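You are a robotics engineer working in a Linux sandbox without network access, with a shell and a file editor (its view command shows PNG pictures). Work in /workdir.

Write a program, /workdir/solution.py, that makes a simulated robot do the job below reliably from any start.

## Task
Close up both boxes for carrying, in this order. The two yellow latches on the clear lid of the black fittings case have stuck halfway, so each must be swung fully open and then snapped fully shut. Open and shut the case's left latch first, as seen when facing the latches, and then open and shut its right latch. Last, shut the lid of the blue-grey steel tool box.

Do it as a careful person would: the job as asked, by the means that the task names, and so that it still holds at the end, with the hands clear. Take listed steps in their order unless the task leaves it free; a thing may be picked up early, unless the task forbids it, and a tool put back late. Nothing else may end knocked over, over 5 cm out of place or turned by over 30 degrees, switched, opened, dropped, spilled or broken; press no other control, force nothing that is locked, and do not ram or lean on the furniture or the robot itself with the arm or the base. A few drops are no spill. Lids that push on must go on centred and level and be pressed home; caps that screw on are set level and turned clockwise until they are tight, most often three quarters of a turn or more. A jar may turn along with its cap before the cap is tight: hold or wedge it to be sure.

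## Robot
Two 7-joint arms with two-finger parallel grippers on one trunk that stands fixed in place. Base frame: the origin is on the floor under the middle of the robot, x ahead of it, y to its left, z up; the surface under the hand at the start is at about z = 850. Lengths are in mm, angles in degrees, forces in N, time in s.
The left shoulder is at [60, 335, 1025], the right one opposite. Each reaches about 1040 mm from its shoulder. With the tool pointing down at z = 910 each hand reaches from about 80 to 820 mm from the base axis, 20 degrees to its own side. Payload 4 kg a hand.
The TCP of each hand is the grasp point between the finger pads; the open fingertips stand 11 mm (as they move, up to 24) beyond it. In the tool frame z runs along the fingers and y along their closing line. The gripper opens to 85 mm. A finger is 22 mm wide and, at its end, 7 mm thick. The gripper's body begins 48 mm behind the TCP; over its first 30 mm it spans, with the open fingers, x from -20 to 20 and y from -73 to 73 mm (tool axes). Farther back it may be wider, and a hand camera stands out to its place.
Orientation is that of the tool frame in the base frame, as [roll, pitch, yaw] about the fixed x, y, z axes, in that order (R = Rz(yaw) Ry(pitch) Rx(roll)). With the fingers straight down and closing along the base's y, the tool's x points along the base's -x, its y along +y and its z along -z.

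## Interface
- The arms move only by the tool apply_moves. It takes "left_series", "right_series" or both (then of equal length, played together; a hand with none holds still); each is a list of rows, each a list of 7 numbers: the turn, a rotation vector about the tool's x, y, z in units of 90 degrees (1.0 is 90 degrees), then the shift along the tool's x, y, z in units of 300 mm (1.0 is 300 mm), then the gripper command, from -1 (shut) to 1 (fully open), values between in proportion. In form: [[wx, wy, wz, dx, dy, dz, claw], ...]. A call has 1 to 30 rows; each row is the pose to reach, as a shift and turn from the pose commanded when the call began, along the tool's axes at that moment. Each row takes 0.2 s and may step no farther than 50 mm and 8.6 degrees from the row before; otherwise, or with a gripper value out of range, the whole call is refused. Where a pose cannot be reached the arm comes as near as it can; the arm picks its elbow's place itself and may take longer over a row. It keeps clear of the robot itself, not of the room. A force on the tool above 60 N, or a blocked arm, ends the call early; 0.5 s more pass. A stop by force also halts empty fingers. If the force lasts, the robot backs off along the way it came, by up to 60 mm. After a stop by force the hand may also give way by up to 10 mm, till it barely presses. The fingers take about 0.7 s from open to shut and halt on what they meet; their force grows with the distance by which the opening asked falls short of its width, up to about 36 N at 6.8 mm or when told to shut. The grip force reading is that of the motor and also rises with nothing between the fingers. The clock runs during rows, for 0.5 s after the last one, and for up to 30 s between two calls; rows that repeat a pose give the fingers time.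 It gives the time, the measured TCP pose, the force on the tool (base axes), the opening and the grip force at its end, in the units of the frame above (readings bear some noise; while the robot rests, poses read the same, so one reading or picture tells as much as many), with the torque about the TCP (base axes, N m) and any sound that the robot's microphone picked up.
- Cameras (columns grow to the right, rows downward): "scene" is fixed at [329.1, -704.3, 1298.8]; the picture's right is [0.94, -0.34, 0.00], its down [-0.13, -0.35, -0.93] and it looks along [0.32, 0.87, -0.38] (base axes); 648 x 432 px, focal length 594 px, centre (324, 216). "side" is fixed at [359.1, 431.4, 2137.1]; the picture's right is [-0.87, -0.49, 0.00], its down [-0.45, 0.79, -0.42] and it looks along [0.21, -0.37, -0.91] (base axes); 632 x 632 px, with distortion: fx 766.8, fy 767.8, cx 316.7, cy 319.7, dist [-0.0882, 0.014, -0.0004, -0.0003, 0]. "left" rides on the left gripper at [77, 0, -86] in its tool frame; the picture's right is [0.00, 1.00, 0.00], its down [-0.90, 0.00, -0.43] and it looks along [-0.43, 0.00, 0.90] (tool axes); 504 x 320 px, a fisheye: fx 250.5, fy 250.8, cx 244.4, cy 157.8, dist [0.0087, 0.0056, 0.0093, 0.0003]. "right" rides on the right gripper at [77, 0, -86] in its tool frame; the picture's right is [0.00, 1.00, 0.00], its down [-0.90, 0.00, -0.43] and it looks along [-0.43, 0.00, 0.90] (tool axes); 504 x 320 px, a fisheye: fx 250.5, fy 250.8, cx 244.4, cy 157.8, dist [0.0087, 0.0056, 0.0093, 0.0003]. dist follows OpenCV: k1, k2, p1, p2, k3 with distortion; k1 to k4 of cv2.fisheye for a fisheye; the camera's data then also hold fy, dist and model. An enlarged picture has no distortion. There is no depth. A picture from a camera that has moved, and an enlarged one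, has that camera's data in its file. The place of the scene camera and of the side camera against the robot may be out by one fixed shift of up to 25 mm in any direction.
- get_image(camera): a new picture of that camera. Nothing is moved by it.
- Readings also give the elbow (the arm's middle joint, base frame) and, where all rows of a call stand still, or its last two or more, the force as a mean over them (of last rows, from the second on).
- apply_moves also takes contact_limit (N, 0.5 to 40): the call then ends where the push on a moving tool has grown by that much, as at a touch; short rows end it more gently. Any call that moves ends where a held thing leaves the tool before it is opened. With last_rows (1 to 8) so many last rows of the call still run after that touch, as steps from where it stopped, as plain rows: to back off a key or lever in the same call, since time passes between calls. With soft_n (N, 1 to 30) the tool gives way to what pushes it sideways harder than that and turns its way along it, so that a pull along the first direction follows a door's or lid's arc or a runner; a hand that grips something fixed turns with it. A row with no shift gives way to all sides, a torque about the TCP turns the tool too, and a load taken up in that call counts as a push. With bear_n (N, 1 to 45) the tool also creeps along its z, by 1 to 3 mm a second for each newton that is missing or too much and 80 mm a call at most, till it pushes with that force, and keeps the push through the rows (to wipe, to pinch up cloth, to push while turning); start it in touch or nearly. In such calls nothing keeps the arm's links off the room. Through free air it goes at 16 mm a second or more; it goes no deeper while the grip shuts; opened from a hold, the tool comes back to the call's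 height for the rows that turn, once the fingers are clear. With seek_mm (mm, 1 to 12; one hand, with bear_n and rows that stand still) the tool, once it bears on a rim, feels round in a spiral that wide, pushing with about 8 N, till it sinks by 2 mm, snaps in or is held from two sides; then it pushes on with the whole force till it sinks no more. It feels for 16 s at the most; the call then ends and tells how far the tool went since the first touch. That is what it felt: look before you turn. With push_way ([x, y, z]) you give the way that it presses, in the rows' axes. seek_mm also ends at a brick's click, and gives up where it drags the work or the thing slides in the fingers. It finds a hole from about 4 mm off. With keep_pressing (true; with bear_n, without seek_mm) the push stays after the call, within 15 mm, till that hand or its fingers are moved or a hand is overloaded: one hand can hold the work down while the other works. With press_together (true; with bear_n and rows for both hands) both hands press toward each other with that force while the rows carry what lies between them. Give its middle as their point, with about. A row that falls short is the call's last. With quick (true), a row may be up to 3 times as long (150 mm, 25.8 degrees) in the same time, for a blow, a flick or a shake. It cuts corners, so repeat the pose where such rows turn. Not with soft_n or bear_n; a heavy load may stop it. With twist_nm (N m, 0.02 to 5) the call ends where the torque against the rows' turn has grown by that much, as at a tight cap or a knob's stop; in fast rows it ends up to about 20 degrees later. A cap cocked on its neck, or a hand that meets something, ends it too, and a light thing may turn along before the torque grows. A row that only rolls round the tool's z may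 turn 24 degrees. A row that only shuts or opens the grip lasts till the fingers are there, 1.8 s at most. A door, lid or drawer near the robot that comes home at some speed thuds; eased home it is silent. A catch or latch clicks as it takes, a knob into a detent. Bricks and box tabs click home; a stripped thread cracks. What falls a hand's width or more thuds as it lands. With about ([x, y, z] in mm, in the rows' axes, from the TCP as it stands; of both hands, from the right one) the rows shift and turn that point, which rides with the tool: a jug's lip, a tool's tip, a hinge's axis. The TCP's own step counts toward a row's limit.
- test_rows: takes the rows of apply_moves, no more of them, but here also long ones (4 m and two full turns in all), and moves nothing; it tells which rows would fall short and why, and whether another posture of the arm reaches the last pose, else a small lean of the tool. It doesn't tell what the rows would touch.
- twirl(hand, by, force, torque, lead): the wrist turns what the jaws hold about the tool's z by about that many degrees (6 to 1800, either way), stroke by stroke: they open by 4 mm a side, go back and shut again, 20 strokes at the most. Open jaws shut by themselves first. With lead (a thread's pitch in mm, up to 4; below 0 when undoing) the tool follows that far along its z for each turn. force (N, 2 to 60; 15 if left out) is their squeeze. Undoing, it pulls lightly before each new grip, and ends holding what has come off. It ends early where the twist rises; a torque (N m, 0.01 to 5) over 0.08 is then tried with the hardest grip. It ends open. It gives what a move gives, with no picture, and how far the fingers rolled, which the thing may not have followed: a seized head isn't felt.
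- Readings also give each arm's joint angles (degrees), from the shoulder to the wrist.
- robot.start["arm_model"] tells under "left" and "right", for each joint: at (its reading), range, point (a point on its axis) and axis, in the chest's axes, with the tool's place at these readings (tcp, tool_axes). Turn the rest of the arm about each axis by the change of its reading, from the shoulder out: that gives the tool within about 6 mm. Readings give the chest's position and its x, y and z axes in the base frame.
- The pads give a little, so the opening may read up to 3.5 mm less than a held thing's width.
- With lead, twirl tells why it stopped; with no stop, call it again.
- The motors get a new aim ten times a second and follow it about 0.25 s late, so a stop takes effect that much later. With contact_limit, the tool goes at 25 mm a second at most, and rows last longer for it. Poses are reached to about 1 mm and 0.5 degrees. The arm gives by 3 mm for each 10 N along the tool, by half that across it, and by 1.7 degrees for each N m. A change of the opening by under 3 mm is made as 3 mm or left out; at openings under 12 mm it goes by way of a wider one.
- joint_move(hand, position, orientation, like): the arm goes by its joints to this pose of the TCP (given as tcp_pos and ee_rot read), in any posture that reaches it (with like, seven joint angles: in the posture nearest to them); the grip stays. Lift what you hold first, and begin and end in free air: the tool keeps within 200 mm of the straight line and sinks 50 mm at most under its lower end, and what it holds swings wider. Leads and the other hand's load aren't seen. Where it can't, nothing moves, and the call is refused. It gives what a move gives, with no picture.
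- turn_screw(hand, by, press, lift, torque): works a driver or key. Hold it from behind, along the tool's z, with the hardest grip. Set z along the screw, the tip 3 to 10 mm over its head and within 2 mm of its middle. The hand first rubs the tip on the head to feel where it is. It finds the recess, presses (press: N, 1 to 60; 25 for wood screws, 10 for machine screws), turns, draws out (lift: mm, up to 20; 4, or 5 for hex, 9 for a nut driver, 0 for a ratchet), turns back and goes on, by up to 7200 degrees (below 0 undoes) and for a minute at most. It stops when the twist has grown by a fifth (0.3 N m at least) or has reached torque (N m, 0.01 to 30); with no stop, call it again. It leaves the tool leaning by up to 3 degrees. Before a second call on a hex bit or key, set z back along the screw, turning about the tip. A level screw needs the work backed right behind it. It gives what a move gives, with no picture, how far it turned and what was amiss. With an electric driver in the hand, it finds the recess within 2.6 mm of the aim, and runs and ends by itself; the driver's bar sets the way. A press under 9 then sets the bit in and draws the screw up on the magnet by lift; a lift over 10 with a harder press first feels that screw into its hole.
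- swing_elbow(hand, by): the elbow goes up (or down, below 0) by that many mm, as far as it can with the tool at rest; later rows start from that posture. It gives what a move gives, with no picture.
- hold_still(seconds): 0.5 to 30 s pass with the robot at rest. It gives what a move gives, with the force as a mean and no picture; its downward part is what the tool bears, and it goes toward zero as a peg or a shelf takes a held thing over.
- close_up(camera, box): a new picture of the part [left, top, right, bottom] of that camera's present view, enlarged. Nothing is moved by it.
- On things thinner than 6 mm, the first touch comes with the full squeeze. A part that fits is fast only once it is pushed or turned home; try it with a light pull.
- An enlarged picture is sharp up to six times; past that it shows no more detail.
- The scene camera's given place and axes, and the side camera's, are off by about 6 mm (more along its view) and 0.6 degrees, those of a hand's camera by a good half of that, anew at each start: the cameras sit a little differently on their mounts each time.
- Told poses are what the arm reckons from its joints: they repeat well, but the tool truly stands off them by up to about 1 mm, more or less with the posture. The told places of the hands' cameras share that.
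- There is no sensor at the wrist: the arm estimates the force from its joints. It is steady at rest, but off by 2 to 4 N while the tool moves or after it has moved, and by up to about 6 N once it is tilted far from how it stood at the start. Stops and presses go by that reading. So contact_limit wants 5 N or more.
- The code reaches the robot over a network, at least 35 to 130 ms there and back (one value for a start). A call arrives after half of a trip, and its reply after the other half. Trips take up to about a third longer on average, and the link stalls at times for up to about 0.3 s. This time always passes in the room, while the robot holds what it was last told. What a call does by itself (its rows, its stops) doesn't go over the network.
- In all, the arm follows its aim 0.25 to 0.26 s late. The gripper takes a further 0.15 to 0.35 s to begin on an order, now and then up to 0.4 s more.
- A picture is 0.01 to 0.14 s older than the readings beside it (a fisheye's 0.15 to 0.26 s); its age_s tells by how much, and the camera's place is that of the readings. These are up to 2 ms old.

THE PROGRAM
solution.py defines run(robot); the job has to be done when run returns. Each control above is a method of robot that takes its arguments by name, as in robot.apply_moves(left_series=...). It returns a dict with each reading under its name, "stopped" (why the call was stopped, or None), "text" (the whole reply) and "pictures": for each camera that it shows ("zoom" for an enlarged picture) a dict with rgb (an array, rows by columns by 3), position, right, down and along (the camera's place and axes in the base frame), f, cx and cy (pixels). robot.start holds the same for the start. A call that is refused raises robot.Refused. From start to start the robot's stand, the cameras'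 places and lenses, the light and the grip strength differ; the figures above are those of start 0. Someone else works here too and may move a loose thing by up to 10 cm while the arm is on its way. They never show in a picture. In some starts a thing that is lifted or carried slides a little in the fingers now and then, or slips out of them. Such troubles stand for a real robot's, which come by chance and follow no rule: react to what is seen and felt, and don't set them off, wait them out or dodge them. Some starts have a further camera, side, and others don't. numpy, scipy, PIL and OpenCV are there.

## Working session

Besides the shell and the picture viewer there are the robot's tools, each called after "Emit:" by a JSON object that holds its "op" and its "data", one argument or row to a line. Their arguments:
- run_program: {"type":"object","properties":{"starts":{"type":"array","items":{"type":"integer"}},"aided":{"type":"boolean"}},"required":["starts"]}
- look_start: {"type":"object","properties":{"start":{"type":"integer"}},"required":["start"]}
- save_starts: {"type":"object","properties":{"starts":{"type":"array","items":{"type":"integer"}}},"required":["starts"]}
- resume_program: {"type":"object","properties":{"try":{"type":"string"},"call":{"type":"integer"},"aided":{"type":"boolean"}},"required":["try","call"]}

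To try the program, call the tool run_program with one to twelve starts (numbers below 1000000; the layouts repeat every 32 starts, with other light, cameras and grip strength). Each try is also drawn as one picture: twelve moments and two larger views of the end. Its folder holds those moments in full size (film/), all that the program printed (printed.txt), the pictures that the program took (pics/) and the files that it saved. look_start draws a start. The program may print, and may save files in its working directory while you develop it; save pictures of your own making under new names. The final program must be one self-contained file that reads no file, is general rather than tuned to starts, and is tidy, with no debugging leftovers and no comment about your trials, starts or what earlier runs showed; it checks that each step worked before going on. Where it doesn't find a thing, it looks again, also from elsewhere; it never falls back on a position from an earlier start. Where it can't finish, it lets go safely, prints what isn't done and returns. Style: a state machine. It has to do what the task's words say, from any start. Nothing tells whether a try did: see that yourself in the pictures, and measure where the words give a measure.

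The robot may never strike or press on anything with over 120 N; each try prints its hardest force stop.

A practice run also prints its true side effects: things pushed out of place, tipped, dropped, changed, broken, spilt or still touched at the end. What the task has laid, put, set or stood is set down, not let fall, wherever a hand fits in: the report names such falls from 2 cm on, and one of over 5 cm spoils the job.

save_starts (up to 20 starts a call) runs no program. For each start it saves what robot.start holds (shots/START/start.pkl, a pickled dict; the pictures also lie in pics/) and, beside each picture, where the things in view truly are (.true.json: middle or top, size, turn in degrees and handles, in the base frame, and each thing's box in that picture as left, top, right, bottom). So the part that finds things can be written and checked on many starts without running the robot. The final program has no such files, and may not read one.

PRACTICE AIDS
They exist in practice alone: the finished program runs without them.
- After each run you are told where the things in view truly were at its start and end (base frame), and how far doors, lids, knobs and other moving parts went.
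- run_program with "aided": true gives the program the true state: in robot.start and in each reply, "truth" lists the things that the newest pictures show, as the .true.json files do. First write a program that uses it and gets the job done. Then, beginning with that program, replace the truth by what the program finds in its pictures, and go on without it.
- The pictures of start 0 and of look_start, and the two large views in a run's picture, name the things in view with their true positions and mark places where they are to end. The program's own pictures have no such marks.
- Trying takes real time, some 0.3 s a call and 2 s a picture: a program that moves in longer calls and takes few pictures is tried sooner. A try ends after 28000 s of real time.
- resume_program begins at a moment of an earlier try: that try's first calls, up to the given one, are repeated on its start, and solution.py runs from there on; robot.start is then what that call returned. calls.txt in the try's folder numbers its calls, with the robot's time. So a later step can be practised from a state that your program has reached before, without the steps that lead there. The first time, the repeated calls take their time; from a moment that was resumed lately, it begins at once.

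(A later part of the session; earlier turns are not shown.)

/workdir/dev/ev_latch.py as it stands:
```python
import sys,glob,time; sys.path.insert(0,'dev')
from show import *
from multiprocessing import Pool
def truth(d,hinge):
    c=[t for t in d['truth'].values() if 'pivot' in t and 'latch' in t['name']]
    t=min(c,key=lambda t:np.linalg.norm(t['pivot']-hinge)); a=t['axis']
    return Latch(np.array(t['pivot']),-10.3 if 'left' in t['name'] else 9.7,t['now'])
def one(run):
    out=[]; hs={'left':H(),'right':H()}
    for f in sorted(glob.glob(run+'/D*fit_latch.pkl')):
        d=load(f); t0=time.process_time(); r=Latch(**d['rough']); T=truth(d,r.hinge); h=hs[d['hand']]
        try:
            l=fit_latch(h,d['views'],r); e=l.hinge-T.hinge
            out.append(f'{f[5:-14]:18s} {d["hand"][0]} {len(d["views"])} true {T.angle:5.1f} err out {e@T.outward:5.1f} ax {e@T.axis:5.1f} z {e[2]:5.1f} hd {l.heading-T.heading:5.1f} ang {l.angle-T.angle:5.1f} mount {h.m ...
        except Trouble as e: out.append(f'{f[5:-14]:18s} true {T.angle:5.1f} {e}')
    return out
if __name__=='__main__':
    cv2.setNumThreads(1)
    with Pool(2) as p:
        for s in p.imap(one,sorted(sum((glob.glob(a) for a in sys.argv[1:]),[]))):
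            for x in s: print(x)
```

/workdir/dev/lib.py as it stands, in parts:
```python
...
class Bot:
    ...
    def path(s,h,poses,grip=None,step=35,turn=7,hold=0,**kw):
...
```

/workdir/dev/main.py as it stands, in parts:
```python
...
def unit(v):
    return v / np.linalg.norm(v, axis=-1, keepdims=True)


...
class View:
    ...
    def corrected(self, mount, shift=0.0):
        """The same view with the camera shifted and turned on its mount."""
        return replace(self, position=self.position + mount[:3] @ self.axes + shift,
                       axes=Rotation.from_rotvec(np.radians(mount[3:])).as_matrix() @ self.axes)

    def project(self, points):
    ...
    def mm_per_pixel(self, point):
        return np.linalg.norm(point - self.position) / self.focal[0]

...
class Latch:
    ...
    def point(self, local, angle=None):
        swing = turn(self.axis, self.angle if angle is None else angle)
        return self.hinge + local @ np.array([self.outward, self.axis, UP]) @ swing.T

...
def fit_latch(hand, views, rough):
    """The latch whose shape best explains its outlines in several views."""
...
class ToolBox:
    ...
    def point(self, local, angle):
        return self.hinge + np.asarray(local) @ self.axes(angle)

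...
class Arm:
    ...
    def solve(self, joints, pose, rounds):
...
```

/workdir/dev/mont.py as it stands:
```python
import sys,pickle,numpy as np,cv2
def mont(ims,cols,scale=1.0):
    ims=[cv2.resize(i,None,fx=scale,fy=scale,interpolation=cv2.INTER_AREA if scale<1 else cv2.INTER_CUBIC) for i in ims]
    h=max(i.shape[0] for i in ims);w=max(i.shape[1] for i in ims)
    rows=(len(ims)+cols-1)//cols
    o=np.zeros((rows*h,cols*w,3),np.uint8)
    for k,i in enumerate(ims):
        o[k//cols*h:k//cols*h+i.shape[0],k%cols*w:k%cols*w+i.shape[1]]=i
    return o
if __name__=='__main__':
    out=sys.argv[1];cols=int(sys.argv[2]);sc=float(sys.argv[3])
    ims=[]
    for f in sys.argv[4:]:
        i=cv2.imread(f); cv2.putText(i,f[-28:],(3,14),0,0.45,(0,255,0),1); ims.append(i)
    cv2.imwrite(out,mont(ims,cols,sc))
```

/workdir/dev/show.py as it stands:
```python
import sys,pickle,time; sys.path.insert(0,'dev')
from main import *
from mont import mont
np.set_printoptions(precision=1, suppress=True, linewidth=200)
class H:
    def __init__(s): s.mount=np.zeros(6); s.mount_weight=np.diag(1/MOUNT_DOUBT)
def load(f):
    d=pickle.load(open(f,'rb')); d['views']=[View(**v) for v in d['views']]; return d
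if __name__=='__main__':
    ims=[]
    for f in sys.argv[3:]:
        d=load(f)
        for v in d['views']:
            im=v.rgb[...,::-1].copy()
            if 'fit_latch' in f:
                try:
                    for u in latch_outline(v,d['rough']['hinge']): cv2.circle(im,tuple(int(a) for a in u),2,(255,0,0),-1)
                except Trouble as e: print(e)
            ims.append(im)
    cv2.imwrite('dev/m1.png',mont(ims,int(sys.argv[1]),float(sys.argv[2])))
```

View /workdir/dev/m1.png

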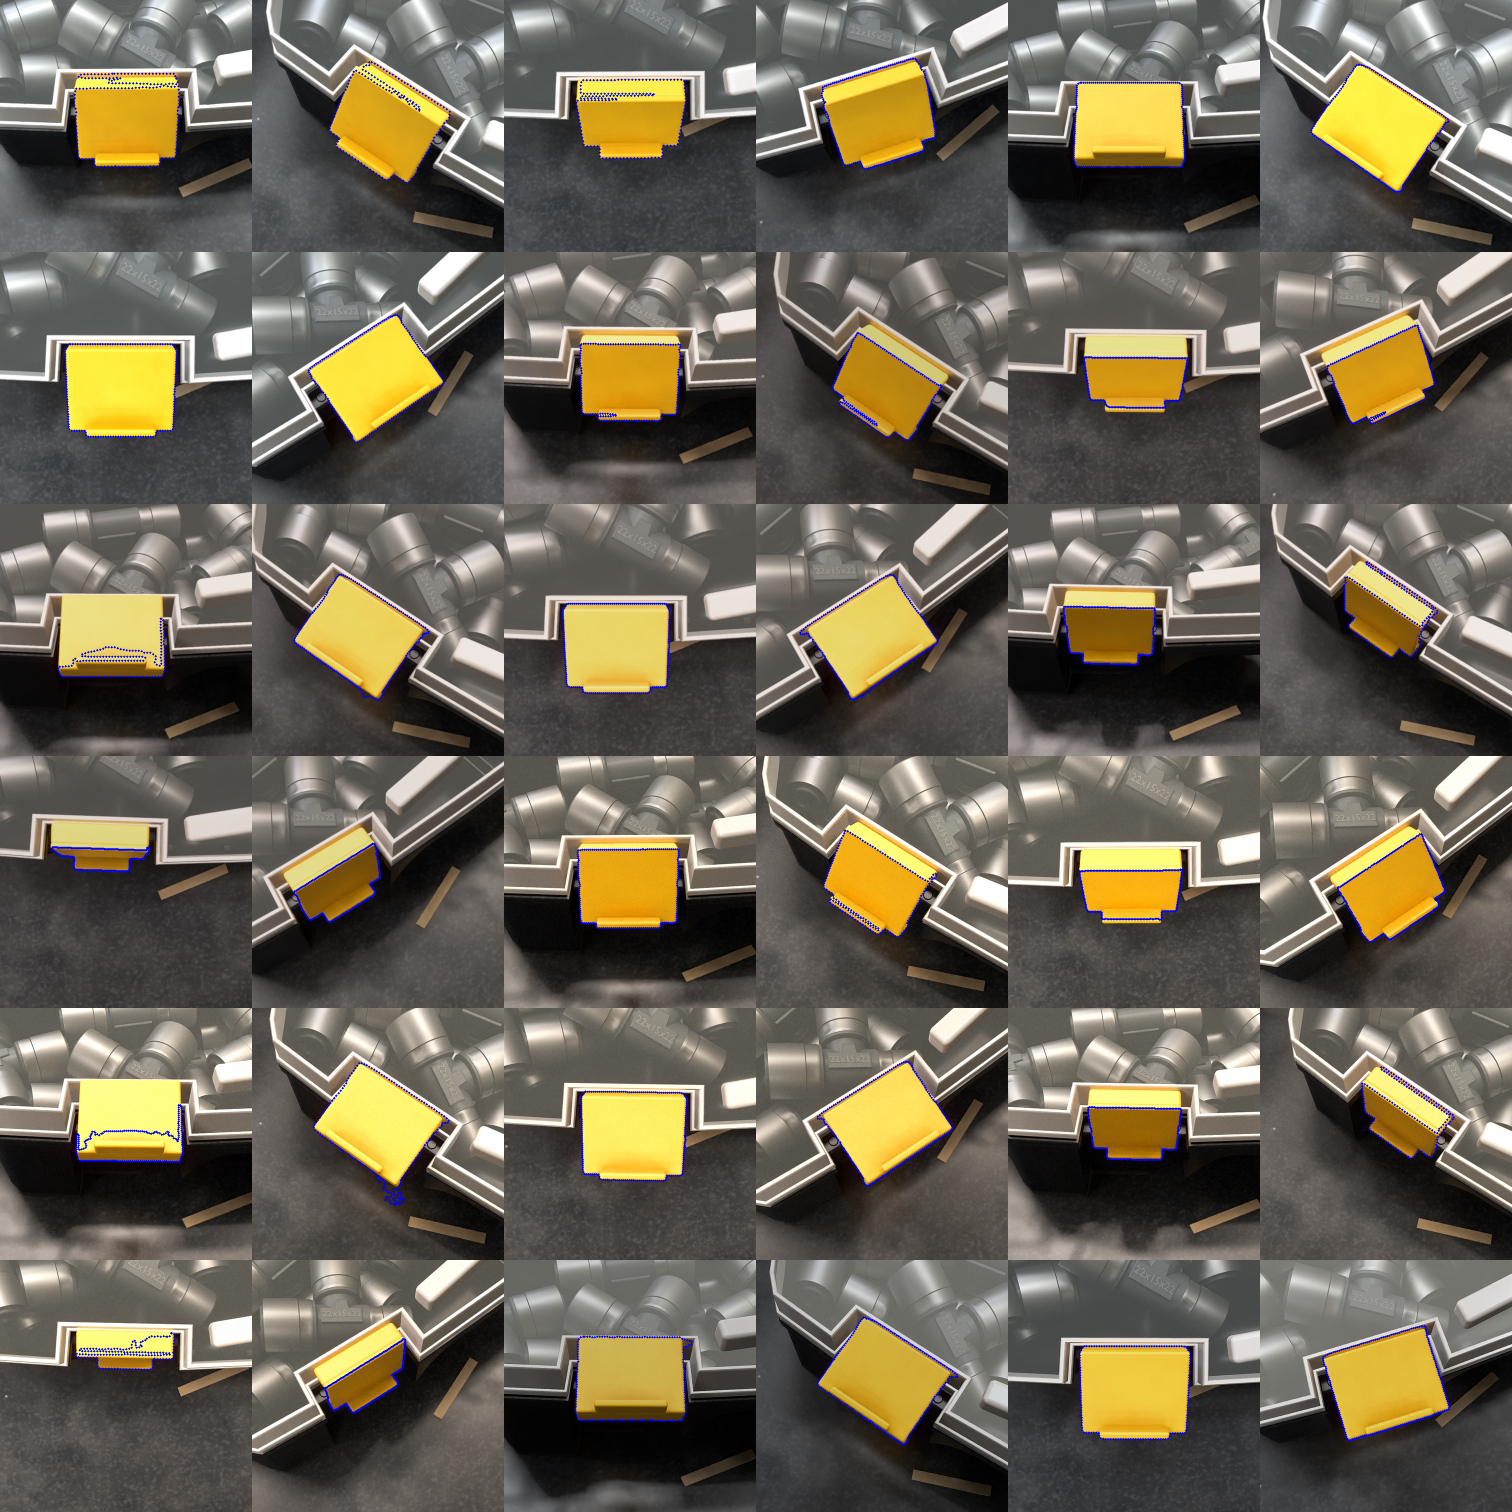

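```bash
cd /workdir; cat > dev/t4.py <<'E'
import sys,glob; sys.path.insert(0,'dev')
from show import *
ims=[]
for f in sys.argv[1:]:
    d=load(f)
    for v in d['views'][:3]:
        r,g,b=np.moveaxis(cv2.GaussianBlur(v.rgb.astype(np.float32),(0,0),0.8),-1,0)
        grey=(r-b<0.35*r)&(g>40)
        b2=b*np.median(g[grey]/np.maximum(b[grey],1))
        c=g-b2
        im=cv2.applyColorMap(np.clip(c*255/160,0,255).astype(np.uint8),cv2.COLORMAP_TURBO)
        ims.append(im[90:420,70:430])
cv2.imwrite('dev/m1.png',mont(ims,6,0.7))
E
python3 dev/t4.py runs/011_start5/D0[24]_fit_latch.pkl runs/011_start6/D0[246]_fit_latch.pkl runs/011_start7/D0[246]_fit_latch.pkl runs/009_start0/D0[24]_fit_latch.pkl
```

```text
(no output)
```

View /workdir/dev/m1.png

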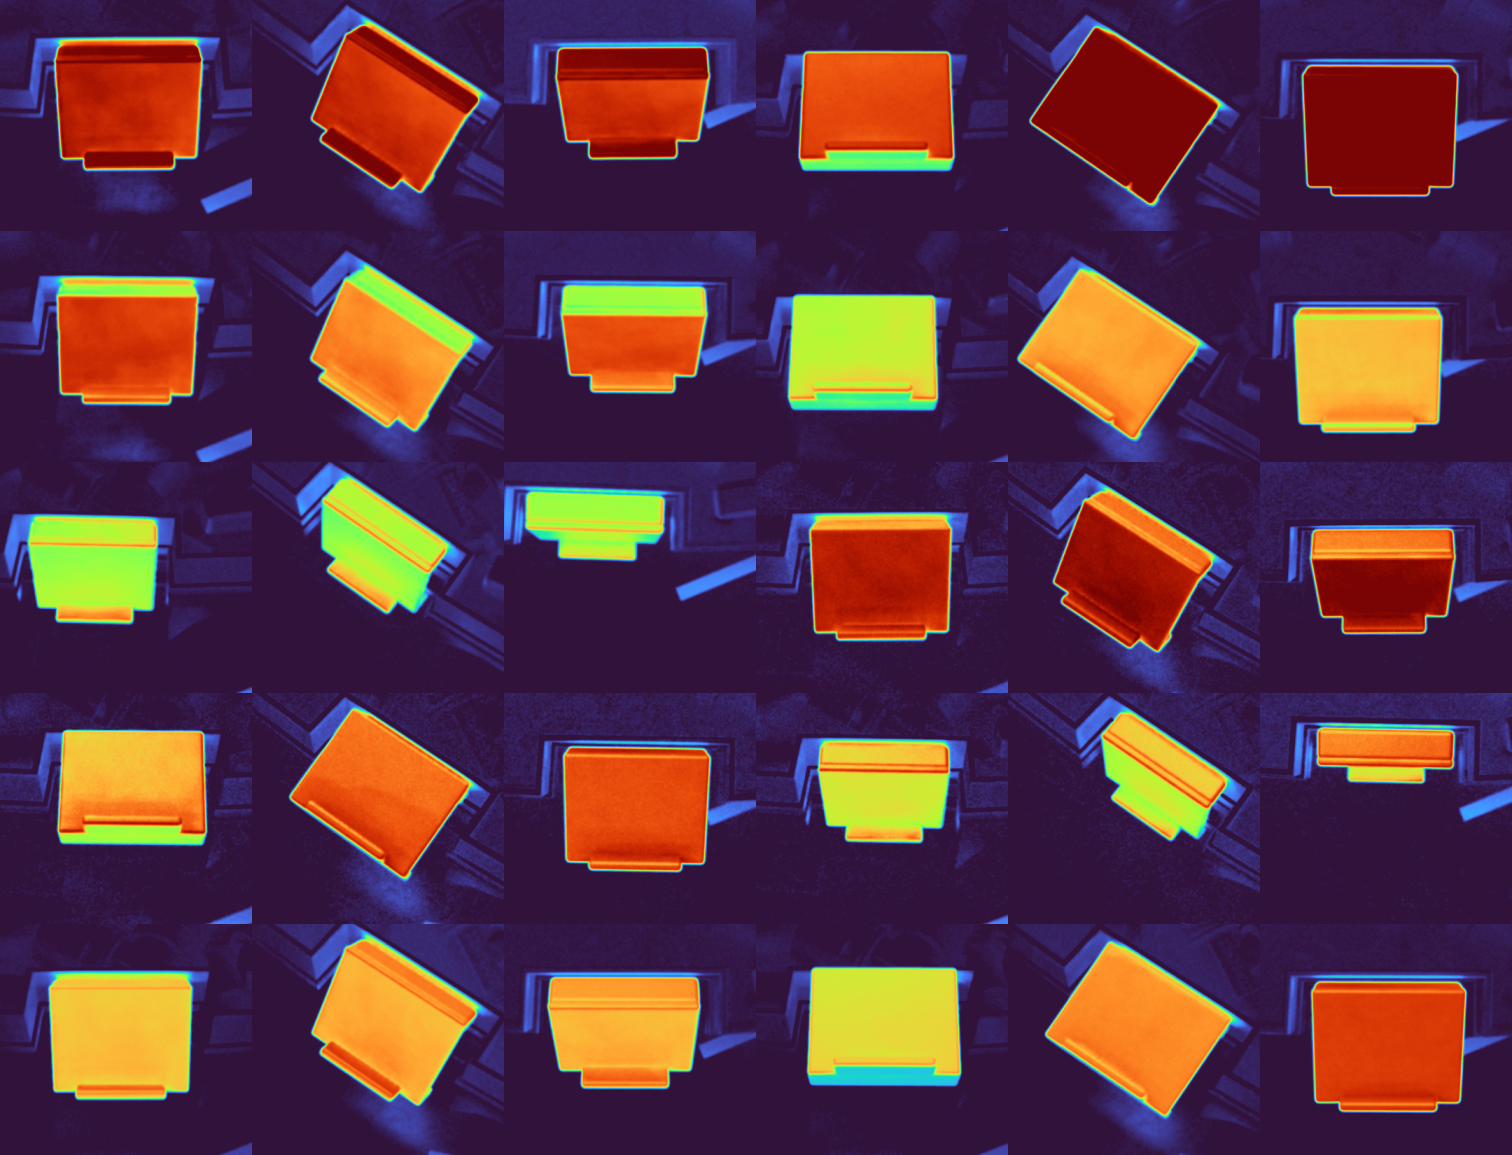

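```bash
cd /workdir; cat > dev/fit2.py <<'E'
import sys,glob; sys.path.insert(0,'dev')
from ev_latch import *
from scipy.sparse import lil_matrix
def chroma(rgb):
    r, g, b = np.moveaxis(cv2.GaussianBlur(rgb.astype(np.float32), (0, 0), 0.8), -1, 0)
    grey = r - b < 0.35 * r
    return np.minimum(g - b * g[grey].sum() / b[grey].sum(), 2*(r - b))
def outline(view):
    yellow=chroma(view.rgb); level=np.median(yellow[yellow>0.5*np.percentile(yellow,99.5)])
    mask=cv2.morphologyEx((yellow>0.36*level).astype(np.uint8),cv2.MORPH_OPEN,np.ones((5,5),np.uint8))
    c=max(cv2.findContours(mask,cv2.RETR_EXTERNAL,cv2.CHAIN_APPROX_NONE)[0],key=cv2.contourArea)[:,0].astype(float)
    n=unit((np.roll(c,-4,0)-np.roll(c,4,0))[:,::-1]*[-1.0,1.0]+1e-9)
    k=max(1,len(c)//150); c,n=c[::k],n[::k]
    off=np.arange(-5,5.1,0.5); P=c[:,None]+n[:,None]*off[:,None]
    prof=map_coordinates(yellow,[P[...,1],P[...,0]],order=1,mode='nearest')
    fall=np.maximum(prof[:,:-1]-prof[:,1:],0)**2
    at=(fall*(off[:-1]+0.25)).sum(1)/(fall.sum(1)+1e-9)
    clean=prof[:,-2:].mean(1)<0.2*prof[:,:2].mean(1)
    return (c+n*at[:,None])[clean]
def sdist(corners_px,pixels):
    out=[]
    for corners in corners_px:
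        hull=corners[cv2.convexHull(corners.astype(np.float32),returnPoints=False)[:,0]]
        e=np.roll(hull,-1,0)-hull; d=pixels[:,None]-hull
        t=np.clip((d*e).sum(-1)/((e*e).sum(1)+1e-9),0,1)
        dist=np.linalg.norm(d-t[...,None]*e,axis=-1).min(1)
        inside=(d[...,0]*e[:,1]-d[...,1]*e[:,0]<0).all(1)
        out.append(np.where(inside,-dist,dist))
    return np.min(out,0)
S0=dict(p0=4.2,p1=6.8,w=20.,zb=-27.8,zt=4.5,f0=-3.2,fz0=2.0,fz1=4.5,fw=20.,f1=6.,h0=-0.6,hz=-25.1,hzb=-27.8,hw=20.,l1=12.9,lw=13.1,lz0=-27.8,lz1=-25.2,r=0.7)
K=list(S0)
def blocks(s):
    s=dict(zip(K,s)); r=s['r']
    B=[((s['p0'],s['p1']),(-s['w'],s['w']),(s['zb'],s['zt'])),((s['f0'],s['f1']),(-s['fw'],s['fw']),(s['fz0'],s['fz1'])),
       ((s['h0'],s['p1']),(-s['hw'],s['hw']),(s['hzb'],s['hz'])),((s['p0'],s['l1']),(-s['lw'],s['lw']),(s['lz0'],s['lz1']))]
    return np.array([list(itertools.product(*[(a+r,b-r) for a,b in blk])) for blk in B]),r
if __name__=='__main__':
    sets=[];cams={}
    for run in sorted(glob.glob('runs/01[01]*')+glob.glob('runs/020*')+['runs/009_start0']):
        for f in sorted(glob.glob(run+'/D*fit_latch.pkl'))[:(2 if '009' in run else 99)]:
            d=load(f); T=truth(d,d['rough']['hinge'])
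            if np.linalg.norm(T.hinge-d['rough']['hinge'])>25 or '011_start6' in f or '011_start7' in f or '011_start4' in f: continue
            ci=cams.setdefault((run,d['hand']),len(cams))
            sets.append((f,T,[replace(v,rgb=v.rgb[:1,:1]) for v in d['views']],[outline(v) for v in d['views']],ci))
    print(len(sets),len(cams))
    nS=len(K); oC=nS; oT=oC+6*len(cams); offs=[]; o=oT
    for s in sets: offs.append(o); o+=5+3*len(s[2])
    N=o
    def res_set(x,k,raw=False):
        f,T,views,outl,ci=sets[k]; C,r=blocks(x[:nS]); p=x[offs[k]:offs[k]+5+3*len(views)]
        L=Latch(T.hinge+p[:3],T.heading+p[3],T.angle+p[4]); out=[]
        for i,v in enumerate(views):
            c=v.corrected(x[oC+6*ci:oC+6*ci+6],p[5+3*i:8+3*i])
            d=sdist(c.project(L.point(C)),outl[i])*c.mm_per_pixel(L.hinge)-r
            out.append((c,L,d) if raw else np.sign(d)*np.sqrt(np.log1p((d/SC)**2))*np.sqrt(40/len(d)))
        if raw: return out
        return np.concatenate(out+[p[:3]/0.7,p[3:5]/[0.3,0.15],p[5:]/0.4])
    s0=np.array([S0[k] for k in K])
    def prior(x): return np.concatenate([(x[:nS]-s0)/2,(x[oC:oT].reshape(-1,6)/[4,4,4,.35,.35,.35]).ravel()])
    x=np.zeros(N); x[:nS]=s0
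    for SC in (2.0,0.7,0.25,0.15):
        lam=1e-3
        for it in range(6):
            A=np.zeros((N,N)); b=np.zeros(N); cost=0
            for k,s in enumerate(sets):
                idx=np.r_[0:nS,oC+6*s[4]:oC+6*s[4]+6,offs[k]:offs[k]+5+3*len(s[2])]
                r0=res_set(x,k); J=np.zeros((len(r0),len(idx)))
                for j,i in enumerate(idx):
                    y=x.copy(); y[i]+=1e-3; J[:,j]=(res_set(y,k)-r0)/1e-3
                A[np.ix_(idx,idx)]+=J.T@J; b[idx]+=J.T@r0; cost+=r0@r0
            w=np.r_[np.full(nS,.5),np.tile(1/np.array([4,4,4,.35,.35,.35]),len(cams))]; pr=prior(x)
            A[np.arange(oT),np.arange(oT)]+=w*w; b[:oT]+=w*pr
            x=x-np.linalg.solve(A+1e-4*np.diag(np.diag(A)),b)
        print(SC,cost,{k:round(float(v),2) for k,v in zip(K,x[:nS])},flush=True)
    print(x[oC:oT].reshape(-1,6))
    pickle.dump((x[:nS],[(s[0],res_set(x,k,True),s[3]) for k,s in enumerate(sets)]),open('dev/fit2.pkl','wb'))
    for k,s in enumerate(sets): print(s[0][5:-14],s[1].angle,x[offs[k]:offs[k]+5],np.array([np.mean(np.abs(d)<0.3)*100 for _,_,d in res_set(x,k,True)]))
E
time OMP_NUM_THREADS=1 python3 dev/fit2.py
```

```text
44 8
2.0 662.1754086254718 {'p0': 6.69, 'p1': 6.92, 'w': 19.82, 'zb': -28.63, 'zt': 2.87, 'f0': -3.58, 'fz0': 2.84, 'fz1': 4.86, 'fw': 19.49, 'f1': 4.88, 'h0': -0.72, 'hz': -27.69, 'hzb': -29.08, 'hw': 19.37, 'l1': 13.42, 'lw': 12.74, 'lz0': -28.9, 'lz1': -25.49, 'r': 0.47}
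0.7 1026.4771383522989 {'p0': 7.14, 'p1': 5.9, 'w': 19.6, 'zb': -28.83, 'zt': 2.3, 'f0': -3.61, 'fz0': 3.15, 'fz1': 3.97, 'fw': 19.41, 'f1': 5.54, 'h0': -0.11, 'hz': -28.68, 'hzb': -28.83, 'hw': 19.07, 'l1': 13.26, 'lw': 12.64, 'lz0': -28.88, 'lz1': -25.66, 'r': 0.15}
0.25 2823.2633313131937 {'p0': 7.18, 'p1': 5.89, 'w': 19.17, 'zb': -28.54, 'zt': 1.86, 'f0': -3.47, 'fz0': 2.79, 'fz1': 3.5, 'fw': 19.03, 'f1': 5.71, 'h0': 0.86, 'hz': -28.58, 'hzb': -28.65, 'hw': 18.78, 'l1': 13.14, 'lw': 12.41, 'lz0': -28.55, 'lz1': -25.81, 'r': 0.12}
0.15 8759.690876112769 {'p0': 6.66, 'p1': 6.96, 'w': 18.91, 'zb': -28.14, 'zt': 1.89, 'f0': -3.37, 'fz0': 1.56, 'fz1': 3.27, 'fw': 18.83, 'f1': 5.61, 'h0': 1.37, 'hz': -29.19, 'hzb': -28.74, 'hw': 18.62, 'l1': 13.06, 'lw': 12.23, 'lz0': -28.3, 'lz1': -25.75, 'r': 0.43}
[[-4.  -3.7 11.5  0.1  0.2  0.3]
 [ 0.  -6.2 15.9  0.3  0.2  0.2]
 [ 2.4 -3.1  2.4  0.5  0.6  0.2]
 [-0.2 -3.8  9.   0.6 -0.1  0. ]
 [ 1.4 -2.  12.9  0.3 -0.2 -0. ]
 [-0.6 -3.8 15.2  0.5 -0.4 -0.5]
 [ 4.9 -2.   5.8  0.3 -0.3 -0.1]
 [ 0.9  2.8  5.3  0.2  0.4  0.4]]
009_start0/D02 40.0 [-1.5 -0.5 -0.1 -0.1 -0. ] [89.9 85.3 86.2 75. ]
009_start0/D04 79.7 [-0.2  0.4 -0.1 -0.   0. ] [43.2 43.3 62.7 45.3]
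010_start2/D02 40.0 [ 0.1 -0.2  0.  -0.2 -0.1] [87.8 85.  81.8 78.9]
010_start2/D04 79.8 [ 0.2 -0.5 -0.4 -0.2  0.1] [43.7 78.8 62.2 67.9]
010_start2/D06 -0.0 [ 0.3 -0.2  0.5 -0.2  0.2] [71.4 88.8 89.9 89.5]
010_start2/D08 39.7 [ 0.5 -0.7 -0.4  0.1 -0. ] [87.2 79.  83.6 67.5]
010_start2/D10 79.9 [ 0.7 -0.9 -0.3  0.2  0.1] [65.9 50.3 61.9 52.3]
010_start2/D12 -0.0 [ 0.2 -0.8  0.4  0.5  0.2] [96.6 92.1 83.4 89.1]
011_start1/D02 40.0 [-1.  -0.3  0.  -0.2 -0.1] [88.  81.9 64.5 85.2]
011_start1/D04 79.9 [-0.1 -0.3 -0.4 -0.1  0.1] [44.3 45.  62.2 42. ]
011_start1/D06 -0.0 [-1.1  0.1  0.8 -0.2  0.2] [59.  87.7 81.3 86.4]
011_start1/D08 39.7 [-0.9  0.1  0.1  0.2 -0. ] [90.1 78.  62.7 80. ]
011_start1/D10 79.9 [-0.3  0.5 -0.1  0.   0.1] [44.9 42.4 63.1 40.7]
011_start1/D12 -0.0 [-1.5  0.3  0.9  0.1  0.1] [59.3 87.9 82.  87.6]
011_start3/D02 40.0 [ 0.6  0.5 -0.3 -0.3 -0.1] [88.9 86.5 60.4 66.9]
011_start3/D04 79.8 [ 1.2  0.3 -0.6 -0.1  0. ] [69.8 69.5]
011_start3/D06 -0.0 [ 0.1  0.5  0.5 -0.2  0.2] [74.8 90.  82.5 91.4]
011_start3/D08 39.6 [ 1.1  0.6 -0.3  0.1 -0.1] [89.4 80.9 65.2 75.2]
011_start3/D10 79.9 [ 1.   0.3 -0.5  0.1  0.1] [42.5 49.4 63.1 75.6]
011_start3/D12 -0.0 [0.7 0.2 0.3 0.6 0.1] [61.3 90.1 82.3 87.1]
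011_start5/D02 40.0 [-0.3 -0.9 -0.5 -0.1 -0. ] [88.6 85.4 84.7 86.9]
011_start5/D04 79.8 [ 0.1 -1.  -0.3 -0.1  0.1] [44.1 44.  62.1 41.4]
011_start5/D06 -0.0 [-0.2 -1.2  0.4 -0.3  0. ] [64.  90.9 83.1 88.2]
011_start5/D08 39.6 [-0.6  0.  -0.2  0.1 -0.1] [90.1 87.3 72.1 67.7]
011_start5/D10 80.0 [-0.4 -0.2 -0.3  0.1  0.1] [43.2 74.8 62.5 44.8]
011_start5/D12 -0.0 [-0.4 -1.   0.5  0.5  0.3] [62.  91.5 96.5 92.6]
020_start4/D02 40.0 [-0.2  1.1 -0.1 -0.2 -0. ] [89.9 84.3 87.2 73.9]
020_start4/D04 79.8 [ 0.1  0.7 -0.2 -0.2  0.1] [47.4 93.2 63.2 45.3]
020_start4/D06 -0.0 [-0.5  0.9  0.6 -0.1  0.1] [85.2 91.  81.9 88.6]
020_start4/D08 39.5 [ 0.3  1.1 -0.2  0.2 -0. ] [88.2 83.3 76.8 57. ]
020_start4/D10 79.9 [ 0.1  0.8 -0.3  0.2  0. ] [77.7 88.3 62.6 87.4]
020_start4/D12 -0.0 [-0.3  0.7  0.8  0.3  0.2] [91.9 90.4 81.5 89. ]
020_start6/D02 40.0 [-0.1  1.8 -0.8 -0.3 -0. ] [90.1 83.2 87.3 82.5]
020_start6/D04 79.9 [ 0.4  2.  -0.5 -0.2  0. ] [42.4 41.4 68.7 94.8]
020_start6/D06 -0.0 [ 0.2  1.1  0.1 -0.1  0.2] [58.9 89.  95.4 92.5]
020_start6/D08 39.5 [ 0.7  2.1 -1.1  0.2 -0. ] [89.7 72.8 83.9 82. ]
020_start6/D10 79.9 [ 1.1  0.7 -0.7  0.3  0. ] [42.6 72.9 67.6 75.2]
020_start6/D12 -0.0 [ 0.9  0.7 -0.   0.3  0.2] [62.  88.9 96.  89.6]
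020_start7/D02 40.0 [-1.5 -0.1 -0.4 -0.2  0. ] [67.2 82.  84.2 85. ]
020_start7/D04 79.8 [-1.6  0.  -0.3 -0.2  0.1] [43.  70.4 61.5 83.1]
020_start7/D06 -0.0 [-2.1  0.1  0.5 -0.2  0.3] [61.9 88.2 94.6 84.8]
020_start7/D08 39.5 [-1.5  0.7 -0.3  0.1  0. ] [87.6 85.  85.5 79.1]
020_start7/D10 80.0 [-1.4  1.   0.   0.2  0. ] [75.7 39.4 62.6 79.6]
020_start7/D12 -0.0 [-2.   0.6  0.9  0.2  0.3] [97.4 90.1 95.5 89.2]
real	1m42.672s
user	1m41.814s
sys	0m0.772s
```

```bash
cd /workdir; cat > dev/t5.py <<'E'
import sys; sys.path.insert(0,'dev')
from fit2 import *
s,sets=pickle.load(open('dev/fit2.pkl','rb')); C,r=blocks(s)
ims=[]
for f,res,outl in sets:
    if any(a in f for a in sys.argv[1:]):
        d=load(f)
        for v,(c,L,dist),o in zip(d['views'],res,outl):
            im=v.rgb[...,::-1].copy()
            for corners in c.project(L.point(C)):
                cv2.polylines(im,[cv2.convexHull((corners*16).astype(np.int32))],True,(255,0,0),1,cv2.LINE_AA,4)
            for p,e in zip(o,dist): cv2.circle(im,tuple(int(a*16) for a in p),24,(0,255,0) if abs(e)<0.3 else (0,0,255) if e>0 else (255,0,255),-1,cv2.LINE_AA,4)
            ims.append(im[90:420,70:430])
cv2.imwrite('dev/m1.png',mont(ims,4,1.0))
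E
python3 dev/t5.py 011_start1/D02 011_start1/D04 011_start1/D06
```

```text
(no output)
```

View /workdir/dev/m1.png

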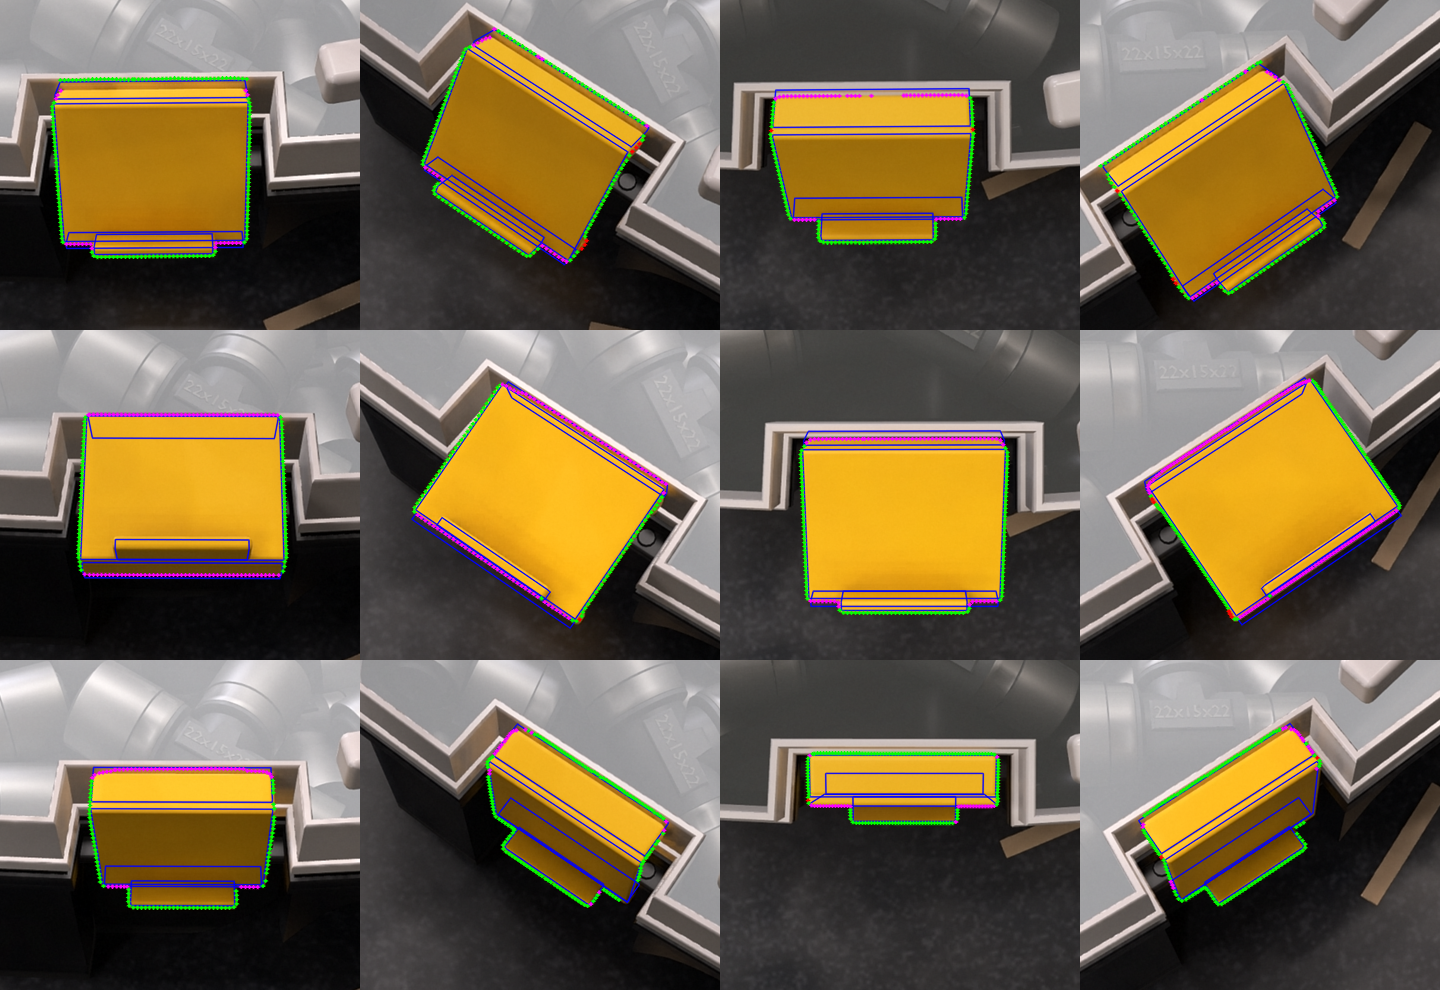

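```bash
cd /workdir; cat > dev/fit3.py <<'E'
import sys,glob; sys.path.insert(0,'dev')
from fit2 import chroma,outline,sdist
from ev_latch import *
S0=dict(p0=4.2,p1=6.8,zb=-27.8,h0=-0.6,hz=-25.1,hzb=-27.8,hw=20.,l1=12.9,lw=13.1,lz0=-27.8,lz1=-25.2,r=0.7)
K=list(S0)
def blocks(s):
    s=dict(zip(K,s)); r=s['r']
    B=[((s['p0'],s['p1']),(-20,20),(s['zb'],4.)),
       ((s['h0'],6.),(-s['hw'],s['hw']),(s['hzb'],s['hz'])),((5.,s['l1']),(-s['lw'],s['lw']),(s['lz0'],s['lz1']))]
    return np.array([list(itertools.product(*[(a+r,b-r) for a,b in blk])) for blk in B]),r
def away(v,L,px,R=8.0):
    ray=unit(np.column_stack([(px-v.centre)/v.focal,np.ones(len(px))])@v.axes)
    n=unit(np.cross(ray,L.axis)); return px[np.abs(n@(L.hinge-v.position))>R]
if __name__=='__main__':
    sets=[];cams={}
    for run in sorted(glob.glob('runs/01[01]*')+glob.glob('runs/020*')+['runs/009_start0']):
        for f in sorted(glob.glob(run+'/D*fit_latch.pkl'))[:(2 if '009' in run else 99)]:
            d=load(f); T=truth(d,d['rough']['hinge'])
            if np.linalg.norm(T.hinge-d['rough']['hinge'])>25 or '011_start6' in f or '011_start7' in f or '011_start4' in f: continue
            ci=cams.setdefault((run,d['hand']),len(cams)); o=[outline(v) for v in d['views']]
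            sets.append([f,T,[replace(v,rgb=v.rgb[:1,:1]) for v in d['views']],o,ci,o])
    nS=len(K); oC=nS; oT=oC+6*len(cams); offs=[]; o=oT
    for s in sets: offs.append(o); o+=5+3*len(s[2])
    N=o
    def res_set(x,k,raw=False):
        f,T,views,outl,ci,_=sets[k]; C,r=blocks(x[:nS]); p=x[offs[k]:offs[k]+5+3*len(views)]
        L=Latch(T.hinge+p[:3],T.heading+p[3],T.angle+p[4]); out=[]
        for i,v in enumerate(views):
            c=v.corrected(x[oC+6*ci:oC+6*ci+6],p[5+3*i:8+3*i])
            d=sdist(c.project(L.point(C)),outl[i])*v.mm_per_pixel(T.hinge)-r
            out.append((c,L,d) if raw else np.sign(d)*np.sqrt(np.log1p((d/SC)**2))*np.sqrt(40/max(len(d),40)))
        if raw: return out
        return np.concatenate(out+[p[:3]/0.7,p[3:5]/[0.3,0.15],p[5:]/0.4])
    s0=np.array([S0[k] for k in K]); MD=np.array([4,4,4,.35,.35,.35])
    def prior(x): return np.concatenate([(x[:nS]-s0)/1,(x[oC:oT].reshape(-1,6)/MD).ravel()])
    def total(x): return sum((res_set(x,k)**2).sum() for k in range(len(sets)))+(prior(x)**2).sum()
    x=np.zeros(N); x[:nS]=s0
    for stage,SC in enumerate((3.0,1.0,0.5,0.25,0.15)):
        for k,s in enumerate(sets): s[3]=[away(c,L,o) for (c,L,_),o in zip(res_set(x,k,True),s[5])]
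        for it in range(6):
            A=np.zeros((N,N)); b=np.zeros(N)
            for k,s in enumerate(sets):
                idx=np.r_[0:(nS if stage else 0),oC+6*s[4]:oC+6*s[4]+6,offs[k]:offs[k]+5+3*len(s[2])]
                r0=res_set(x,k); J=np.zeros((len(r0),len(idx)))
                for j,i in enumerate(idx):
                    y=x.copy(); y[i]+=1e-3; J[:,j]=(res_set(y,k)-r0)/1e-3
                A[np.ix_(idx,idx)]+=J.T@J; b[idx]+=J.T@r0
            w=np.r_[np.full(nS,1.),np.tile(1/MD,len(cams))]; pr=prior(x)
            A[np.arange(oT),np.arange(oT)]+=w*w; b[:oT]+=w*pr
            st=np.linalg.solve(A,b); x=min((x-a*st for a in (1.5,1,.5,.2,0)),key=total)
        print(SC,total(x),{k:round(float(v),2) for k,v in zip(K,x[:nS])},flush=True)
    print(x[oC:oT].reshape(-1,6))
    pickle.dump((x[:nS],[(s[0],res_set(x,k,True),s[3]) for k,s in enumerate(sets)]),open('dev/fit2.pkl','wb'))
    for k,s in enumerate(sets): print(s[0][5:-14],s[1].angle,x[offs[k]:offs[k]+5],np.array([np.mean(np.abs(d)<0.2)*100 for _,_,d in res_set(x,k,True)]).round(), 'shift %.2f'%np.abs(x[offs[k]+5:offs[k]+5+3*len(s[2])]).max())
E
time OMP_NUM_THREADS=1 python3 dev/fit3.py; sed -i 's/from fit2 import/from fit3 import/' dev/t5.py; python3 dev/t5.py 011_start1/D02 011_start1/D04 011_start1/D06
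```

```text
3.0 273.4316750417023 {'p0': 4.2, 'p1': 6.8, 'zb': -27.8, 'h0': -0.6, 'hz': -25.1, 'hzb': -27.8, 'hw': 20.0, 'l1': 12.9, 'lw': 13.1, 'lz0': -27.8, 'lz1': -25.2, 'r': 0.7}
1.0 296.32688483938244 {'p0': 5.36, 'p1': 7.57, 'zb': -29.18, 'h0': -1.21, 'hz': -26.28, 'hzb': -29.23, 'hw': 19.65, 'l1': 13.54, 'lw': 12.9, 'lz0': -29.21, 'lz1': -26.22, 'r': 0.12}
0.5 465.27575702772845 {'p0': 5.07, 'p1': 7.82, 'zb': -29.43, 'h0': -1.49, 'hz': -26.54, 'hzb': -29.43, 'hw': 19.7, 'l1': 13.74, 'lw': 12.92, 'lz0': -29.5, 'lz1': -26.7, 'r': 0.82}
0.25 759.6063591851997 {'p0': 5.18, 'p1': 7.89, 'zb': -29.6, 'h0': -1.04, 'hz': -26.72, 'hzb': -29.6, 'hw': 19.83, 'l1': 13.79, 'lw': 12.93, 'lz0': -29.67, 'lz1': -26.87, 'r': 0.92}
0.15 1146.220087396558 {'p0': 5.29, 'p1': 7.99, 'zb': -29.61, 'h0': -0.85, 'hz': -26.73, 'hzb': -29.64, 'hw': 19.9, 'l1': 13.89, 'lw': 12.94, 'lz0': -29.69, 'lz1': -26.88, 'r': 0.96}
[[-4.  -2.8  2.2  0.1  0.3  0.3]
 [ 0.1 -5.1  6.6  0.2  0.2  0.2]
 [ 2.8 -0.6 -8.1  0.1  0.7  0.2]
 [ 0.1 -0.8 -0.8  0.  -0.   0. ]
 [ 1.8 -0.   3.6  0.1 -0.1 -0. ]
 [-0.6 -2.2  5.9  0.3 -0.4 -0.5]
 [ 5.4 -0.3 -4.6  0.1 -0.2 -0.1]
 [ 1.1  4.  -5.3  0.3  0.4  0.4]]
009_start0/D02 40.0 [-1.  -0.1 -0.3 -0.1 -0. ] [100. 100. 100. 100.] shift 0.31
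009_start0/D04 79.7 [-0.1  0.5  0.1 -0.1  0. ] [100.  97. 100. 100.] shift 0.32
010_start2/D02 40.0 [ 0.5 -0.4  0.2 -0.2 -0. ] [ 99. 100. 100. 100.] shift 0.24
010_start2/D04 79.8 [ 0.4 -0.6  0.2 -0.2  0. ] [100.  97. 100. 100.] shift 0.56
010_start2/D06 -0.0 [ 0.8 -0.3 -0.5 -0.2 -0. ] [ 99.  90. 100.  94.] shift 0.58
010_start2/D08 39.7 [ 0.9 -0.8 -0.   0.2 -0. ] [100. 100. 100. 100.] shift 0.30
010_start2/D10 79.9 [ 1.1 -0.9  0.4  0.2  0. ] [ 93. 100. 100. 100.] shift 0.56
010_start2/D12 -0.0 [ 0.8 -0.8 -0.5  0.6 -0.1] [100.  95. 100.  91.] shift 0.35
011_start1/D02 40.0 [-0.8 -0.1  0.1 -0.2 -0. ] [100. 100. 100. 100.] shift 0.32
011_start1/D04 79.9 [-0.2 -0.3  0.1 -0.1 -0. ] [ 98.  98. 100.  99.] shift 0.46
011_start1/D06 -0.0 [-0.4  0.1 -0.3 -0.2  0.1] [ 97.  94. 100.  90.] shift 0.24
011_start1/D08 39.7 [-0.5 -0.   0.1  0.2 -0. ] [100.  99. 100. 100.] shift 0.24
011_start1/D10 79.9 [-0.4  0.5  0.3  0.1  0. ] [100.  99. 100.  99.] shift 0.53
011_start1/D12 -0.0 [-0.8  0.4 -0.1  0.1 -0. ] [100.  94.  98.  91.] shift 0.45
011_start3/D02 40.0 [ 0.6  0.5 -0.1 -0.3 -0. ] [100. 100. 100. 100.] shift 0.53
011_start3/D04 79.8 [ 1.   0.2 -0.1 -0.2  0. ] [100.  95.] shift 0.22
011_start3/D06 -0.0 [ 0.8  0.5 -0.5 -0.3  0.1] [ 95.  94. 100.  91.] shift 0.34
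011_start3/D08 39.6 [ 1.1  0.5 -0.2  0.1 -0. ] [100. 100. 100. 100.] shift 0.47
011_start3/D10 79.9 [ 0.9  0.3 -0.   0.2 -0. ] [100. 100. 100. 100.] shift 0.87
011_start3/D12 -0.0 [ 1.6  0.3 -0.7  0.7  0. ] [100.  94.  98.  80.] shift 0.45
011_start5/D02 40.0 [-0.1 -0.9 -0.2 -0.1 -0. ] [100. 100. 100. 100.] shift 0.39
011_start5/D04 79.8 [ 0.  -0.9  0.1 -0.   0. ] [100.  98. 100.  99.] shift 0.41
011_start5/D06 -0.0 [ 0.5 -1.1 -0.6 -0.3  0.1] [ 99.  92. 100.  93.] shift 0.30
011_start5/D08 39.6 [-0.4 -0.2 -0.1  0.1 -0. ] [100. 100. 100. 100.] shift 0.31
011_start5/D10 80.0 [-0.5 -0.2  0.2  0.1  0. ] [100.  99.  99. 100.] shift 0.54
011_start5/D12 -0.0 [ 0.  -0.9 -0.3  0.6 -0. ] [100.  94. 100.  95.] shift 0.23
020_start4/D02 40.0 [ 0.1  0.8  0.1 -0.2 -0. ] [100. 100. 100. 100.] shift 0.31
020_start4/D04 79.8 [ 0.1  0.7  0.4 -0.1  0. ] [ 99.  98. 100. 100.] shift 0.45
020_start4/D06 -0.0 [-0.   0.8 -0.2 -0.2 -0. ] [100.  93. 100.  90.] shift 0.52
020_start4/D08 39.5 [ 0.3  0.9  0.1  0.3 -0. ] [100. 100. 100. 100.] shift 0.30
020_start4/D10 79.9 [0.3 0.9 0.2 0.3 0. ] [ 97.  98. 100. 100.] shift 0.45
020_start4/D12 -0.0 [ 0.1  0.9 -0.   0.3 -0.1] [100.  94.  98.  91.] shift 0.65
020_start6/D02 40.0 [ 0.1  1.4 -0.6 -0.2 -0. ] [100. 100. 100. 100.] shift 0.49
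020_start6/D04 79.9 [ 0.4  2.1  0.2 -0.1  0. ] [100.  99. 100. 100.] shift 0.81
020_start6/D06 -0.0 [ 0.7  1.3 -1.1 -0.2  0.1] [ 96.  92. 100.  93.] shift 0.66
020_start6/D08 39.5 [ 0.9  1.5 -0.9  0.2 -0. ] [100. 100. 100. 100.] shift 0.58
020_start6/D10 79.9 [ 1.2  0.8 -0.1  0.3  0. ] [100.  98. 100. 100.] shift 0.87
020_start6/D12 -0.0 [ 1.4  0.9 -1.3  0.3  0.1] [100.  95. 100.  95.] shift 0.62
020_start7/D02 40.0 [-1.5 -0.  -0.1 -0.2  0. ] [100. 100. 100. 100.] shift 0.42
020_start7/D04 79.8 [-1.6 -0.   0.3 -0.2  0. ] [100.  97. 100.  97.] shift 0.79
020_start7/D06 -0.0 [-1.7  0.  -0.5 -0.2  0. ] [100.  91. 100.  92.] shift 0.32
020_start7/D08 39.5 [-1.6  0.5 -0.   0.2 -0. ] [100. 100. 100. 100.] shift 0.76
020_start7/D10 80.0 [-1.2  0.9  0.8  0.1  0. ] [ 84.  98. 100. 100.] shift 0.65
020_start7/D12 -0.0 [-1.6  0.7 -0.3  0.1  0.1] [100.  94. 100.  88.] shift 0.78
real	1m8.254s
user	1m7.648s
sys	0m0.531s
```

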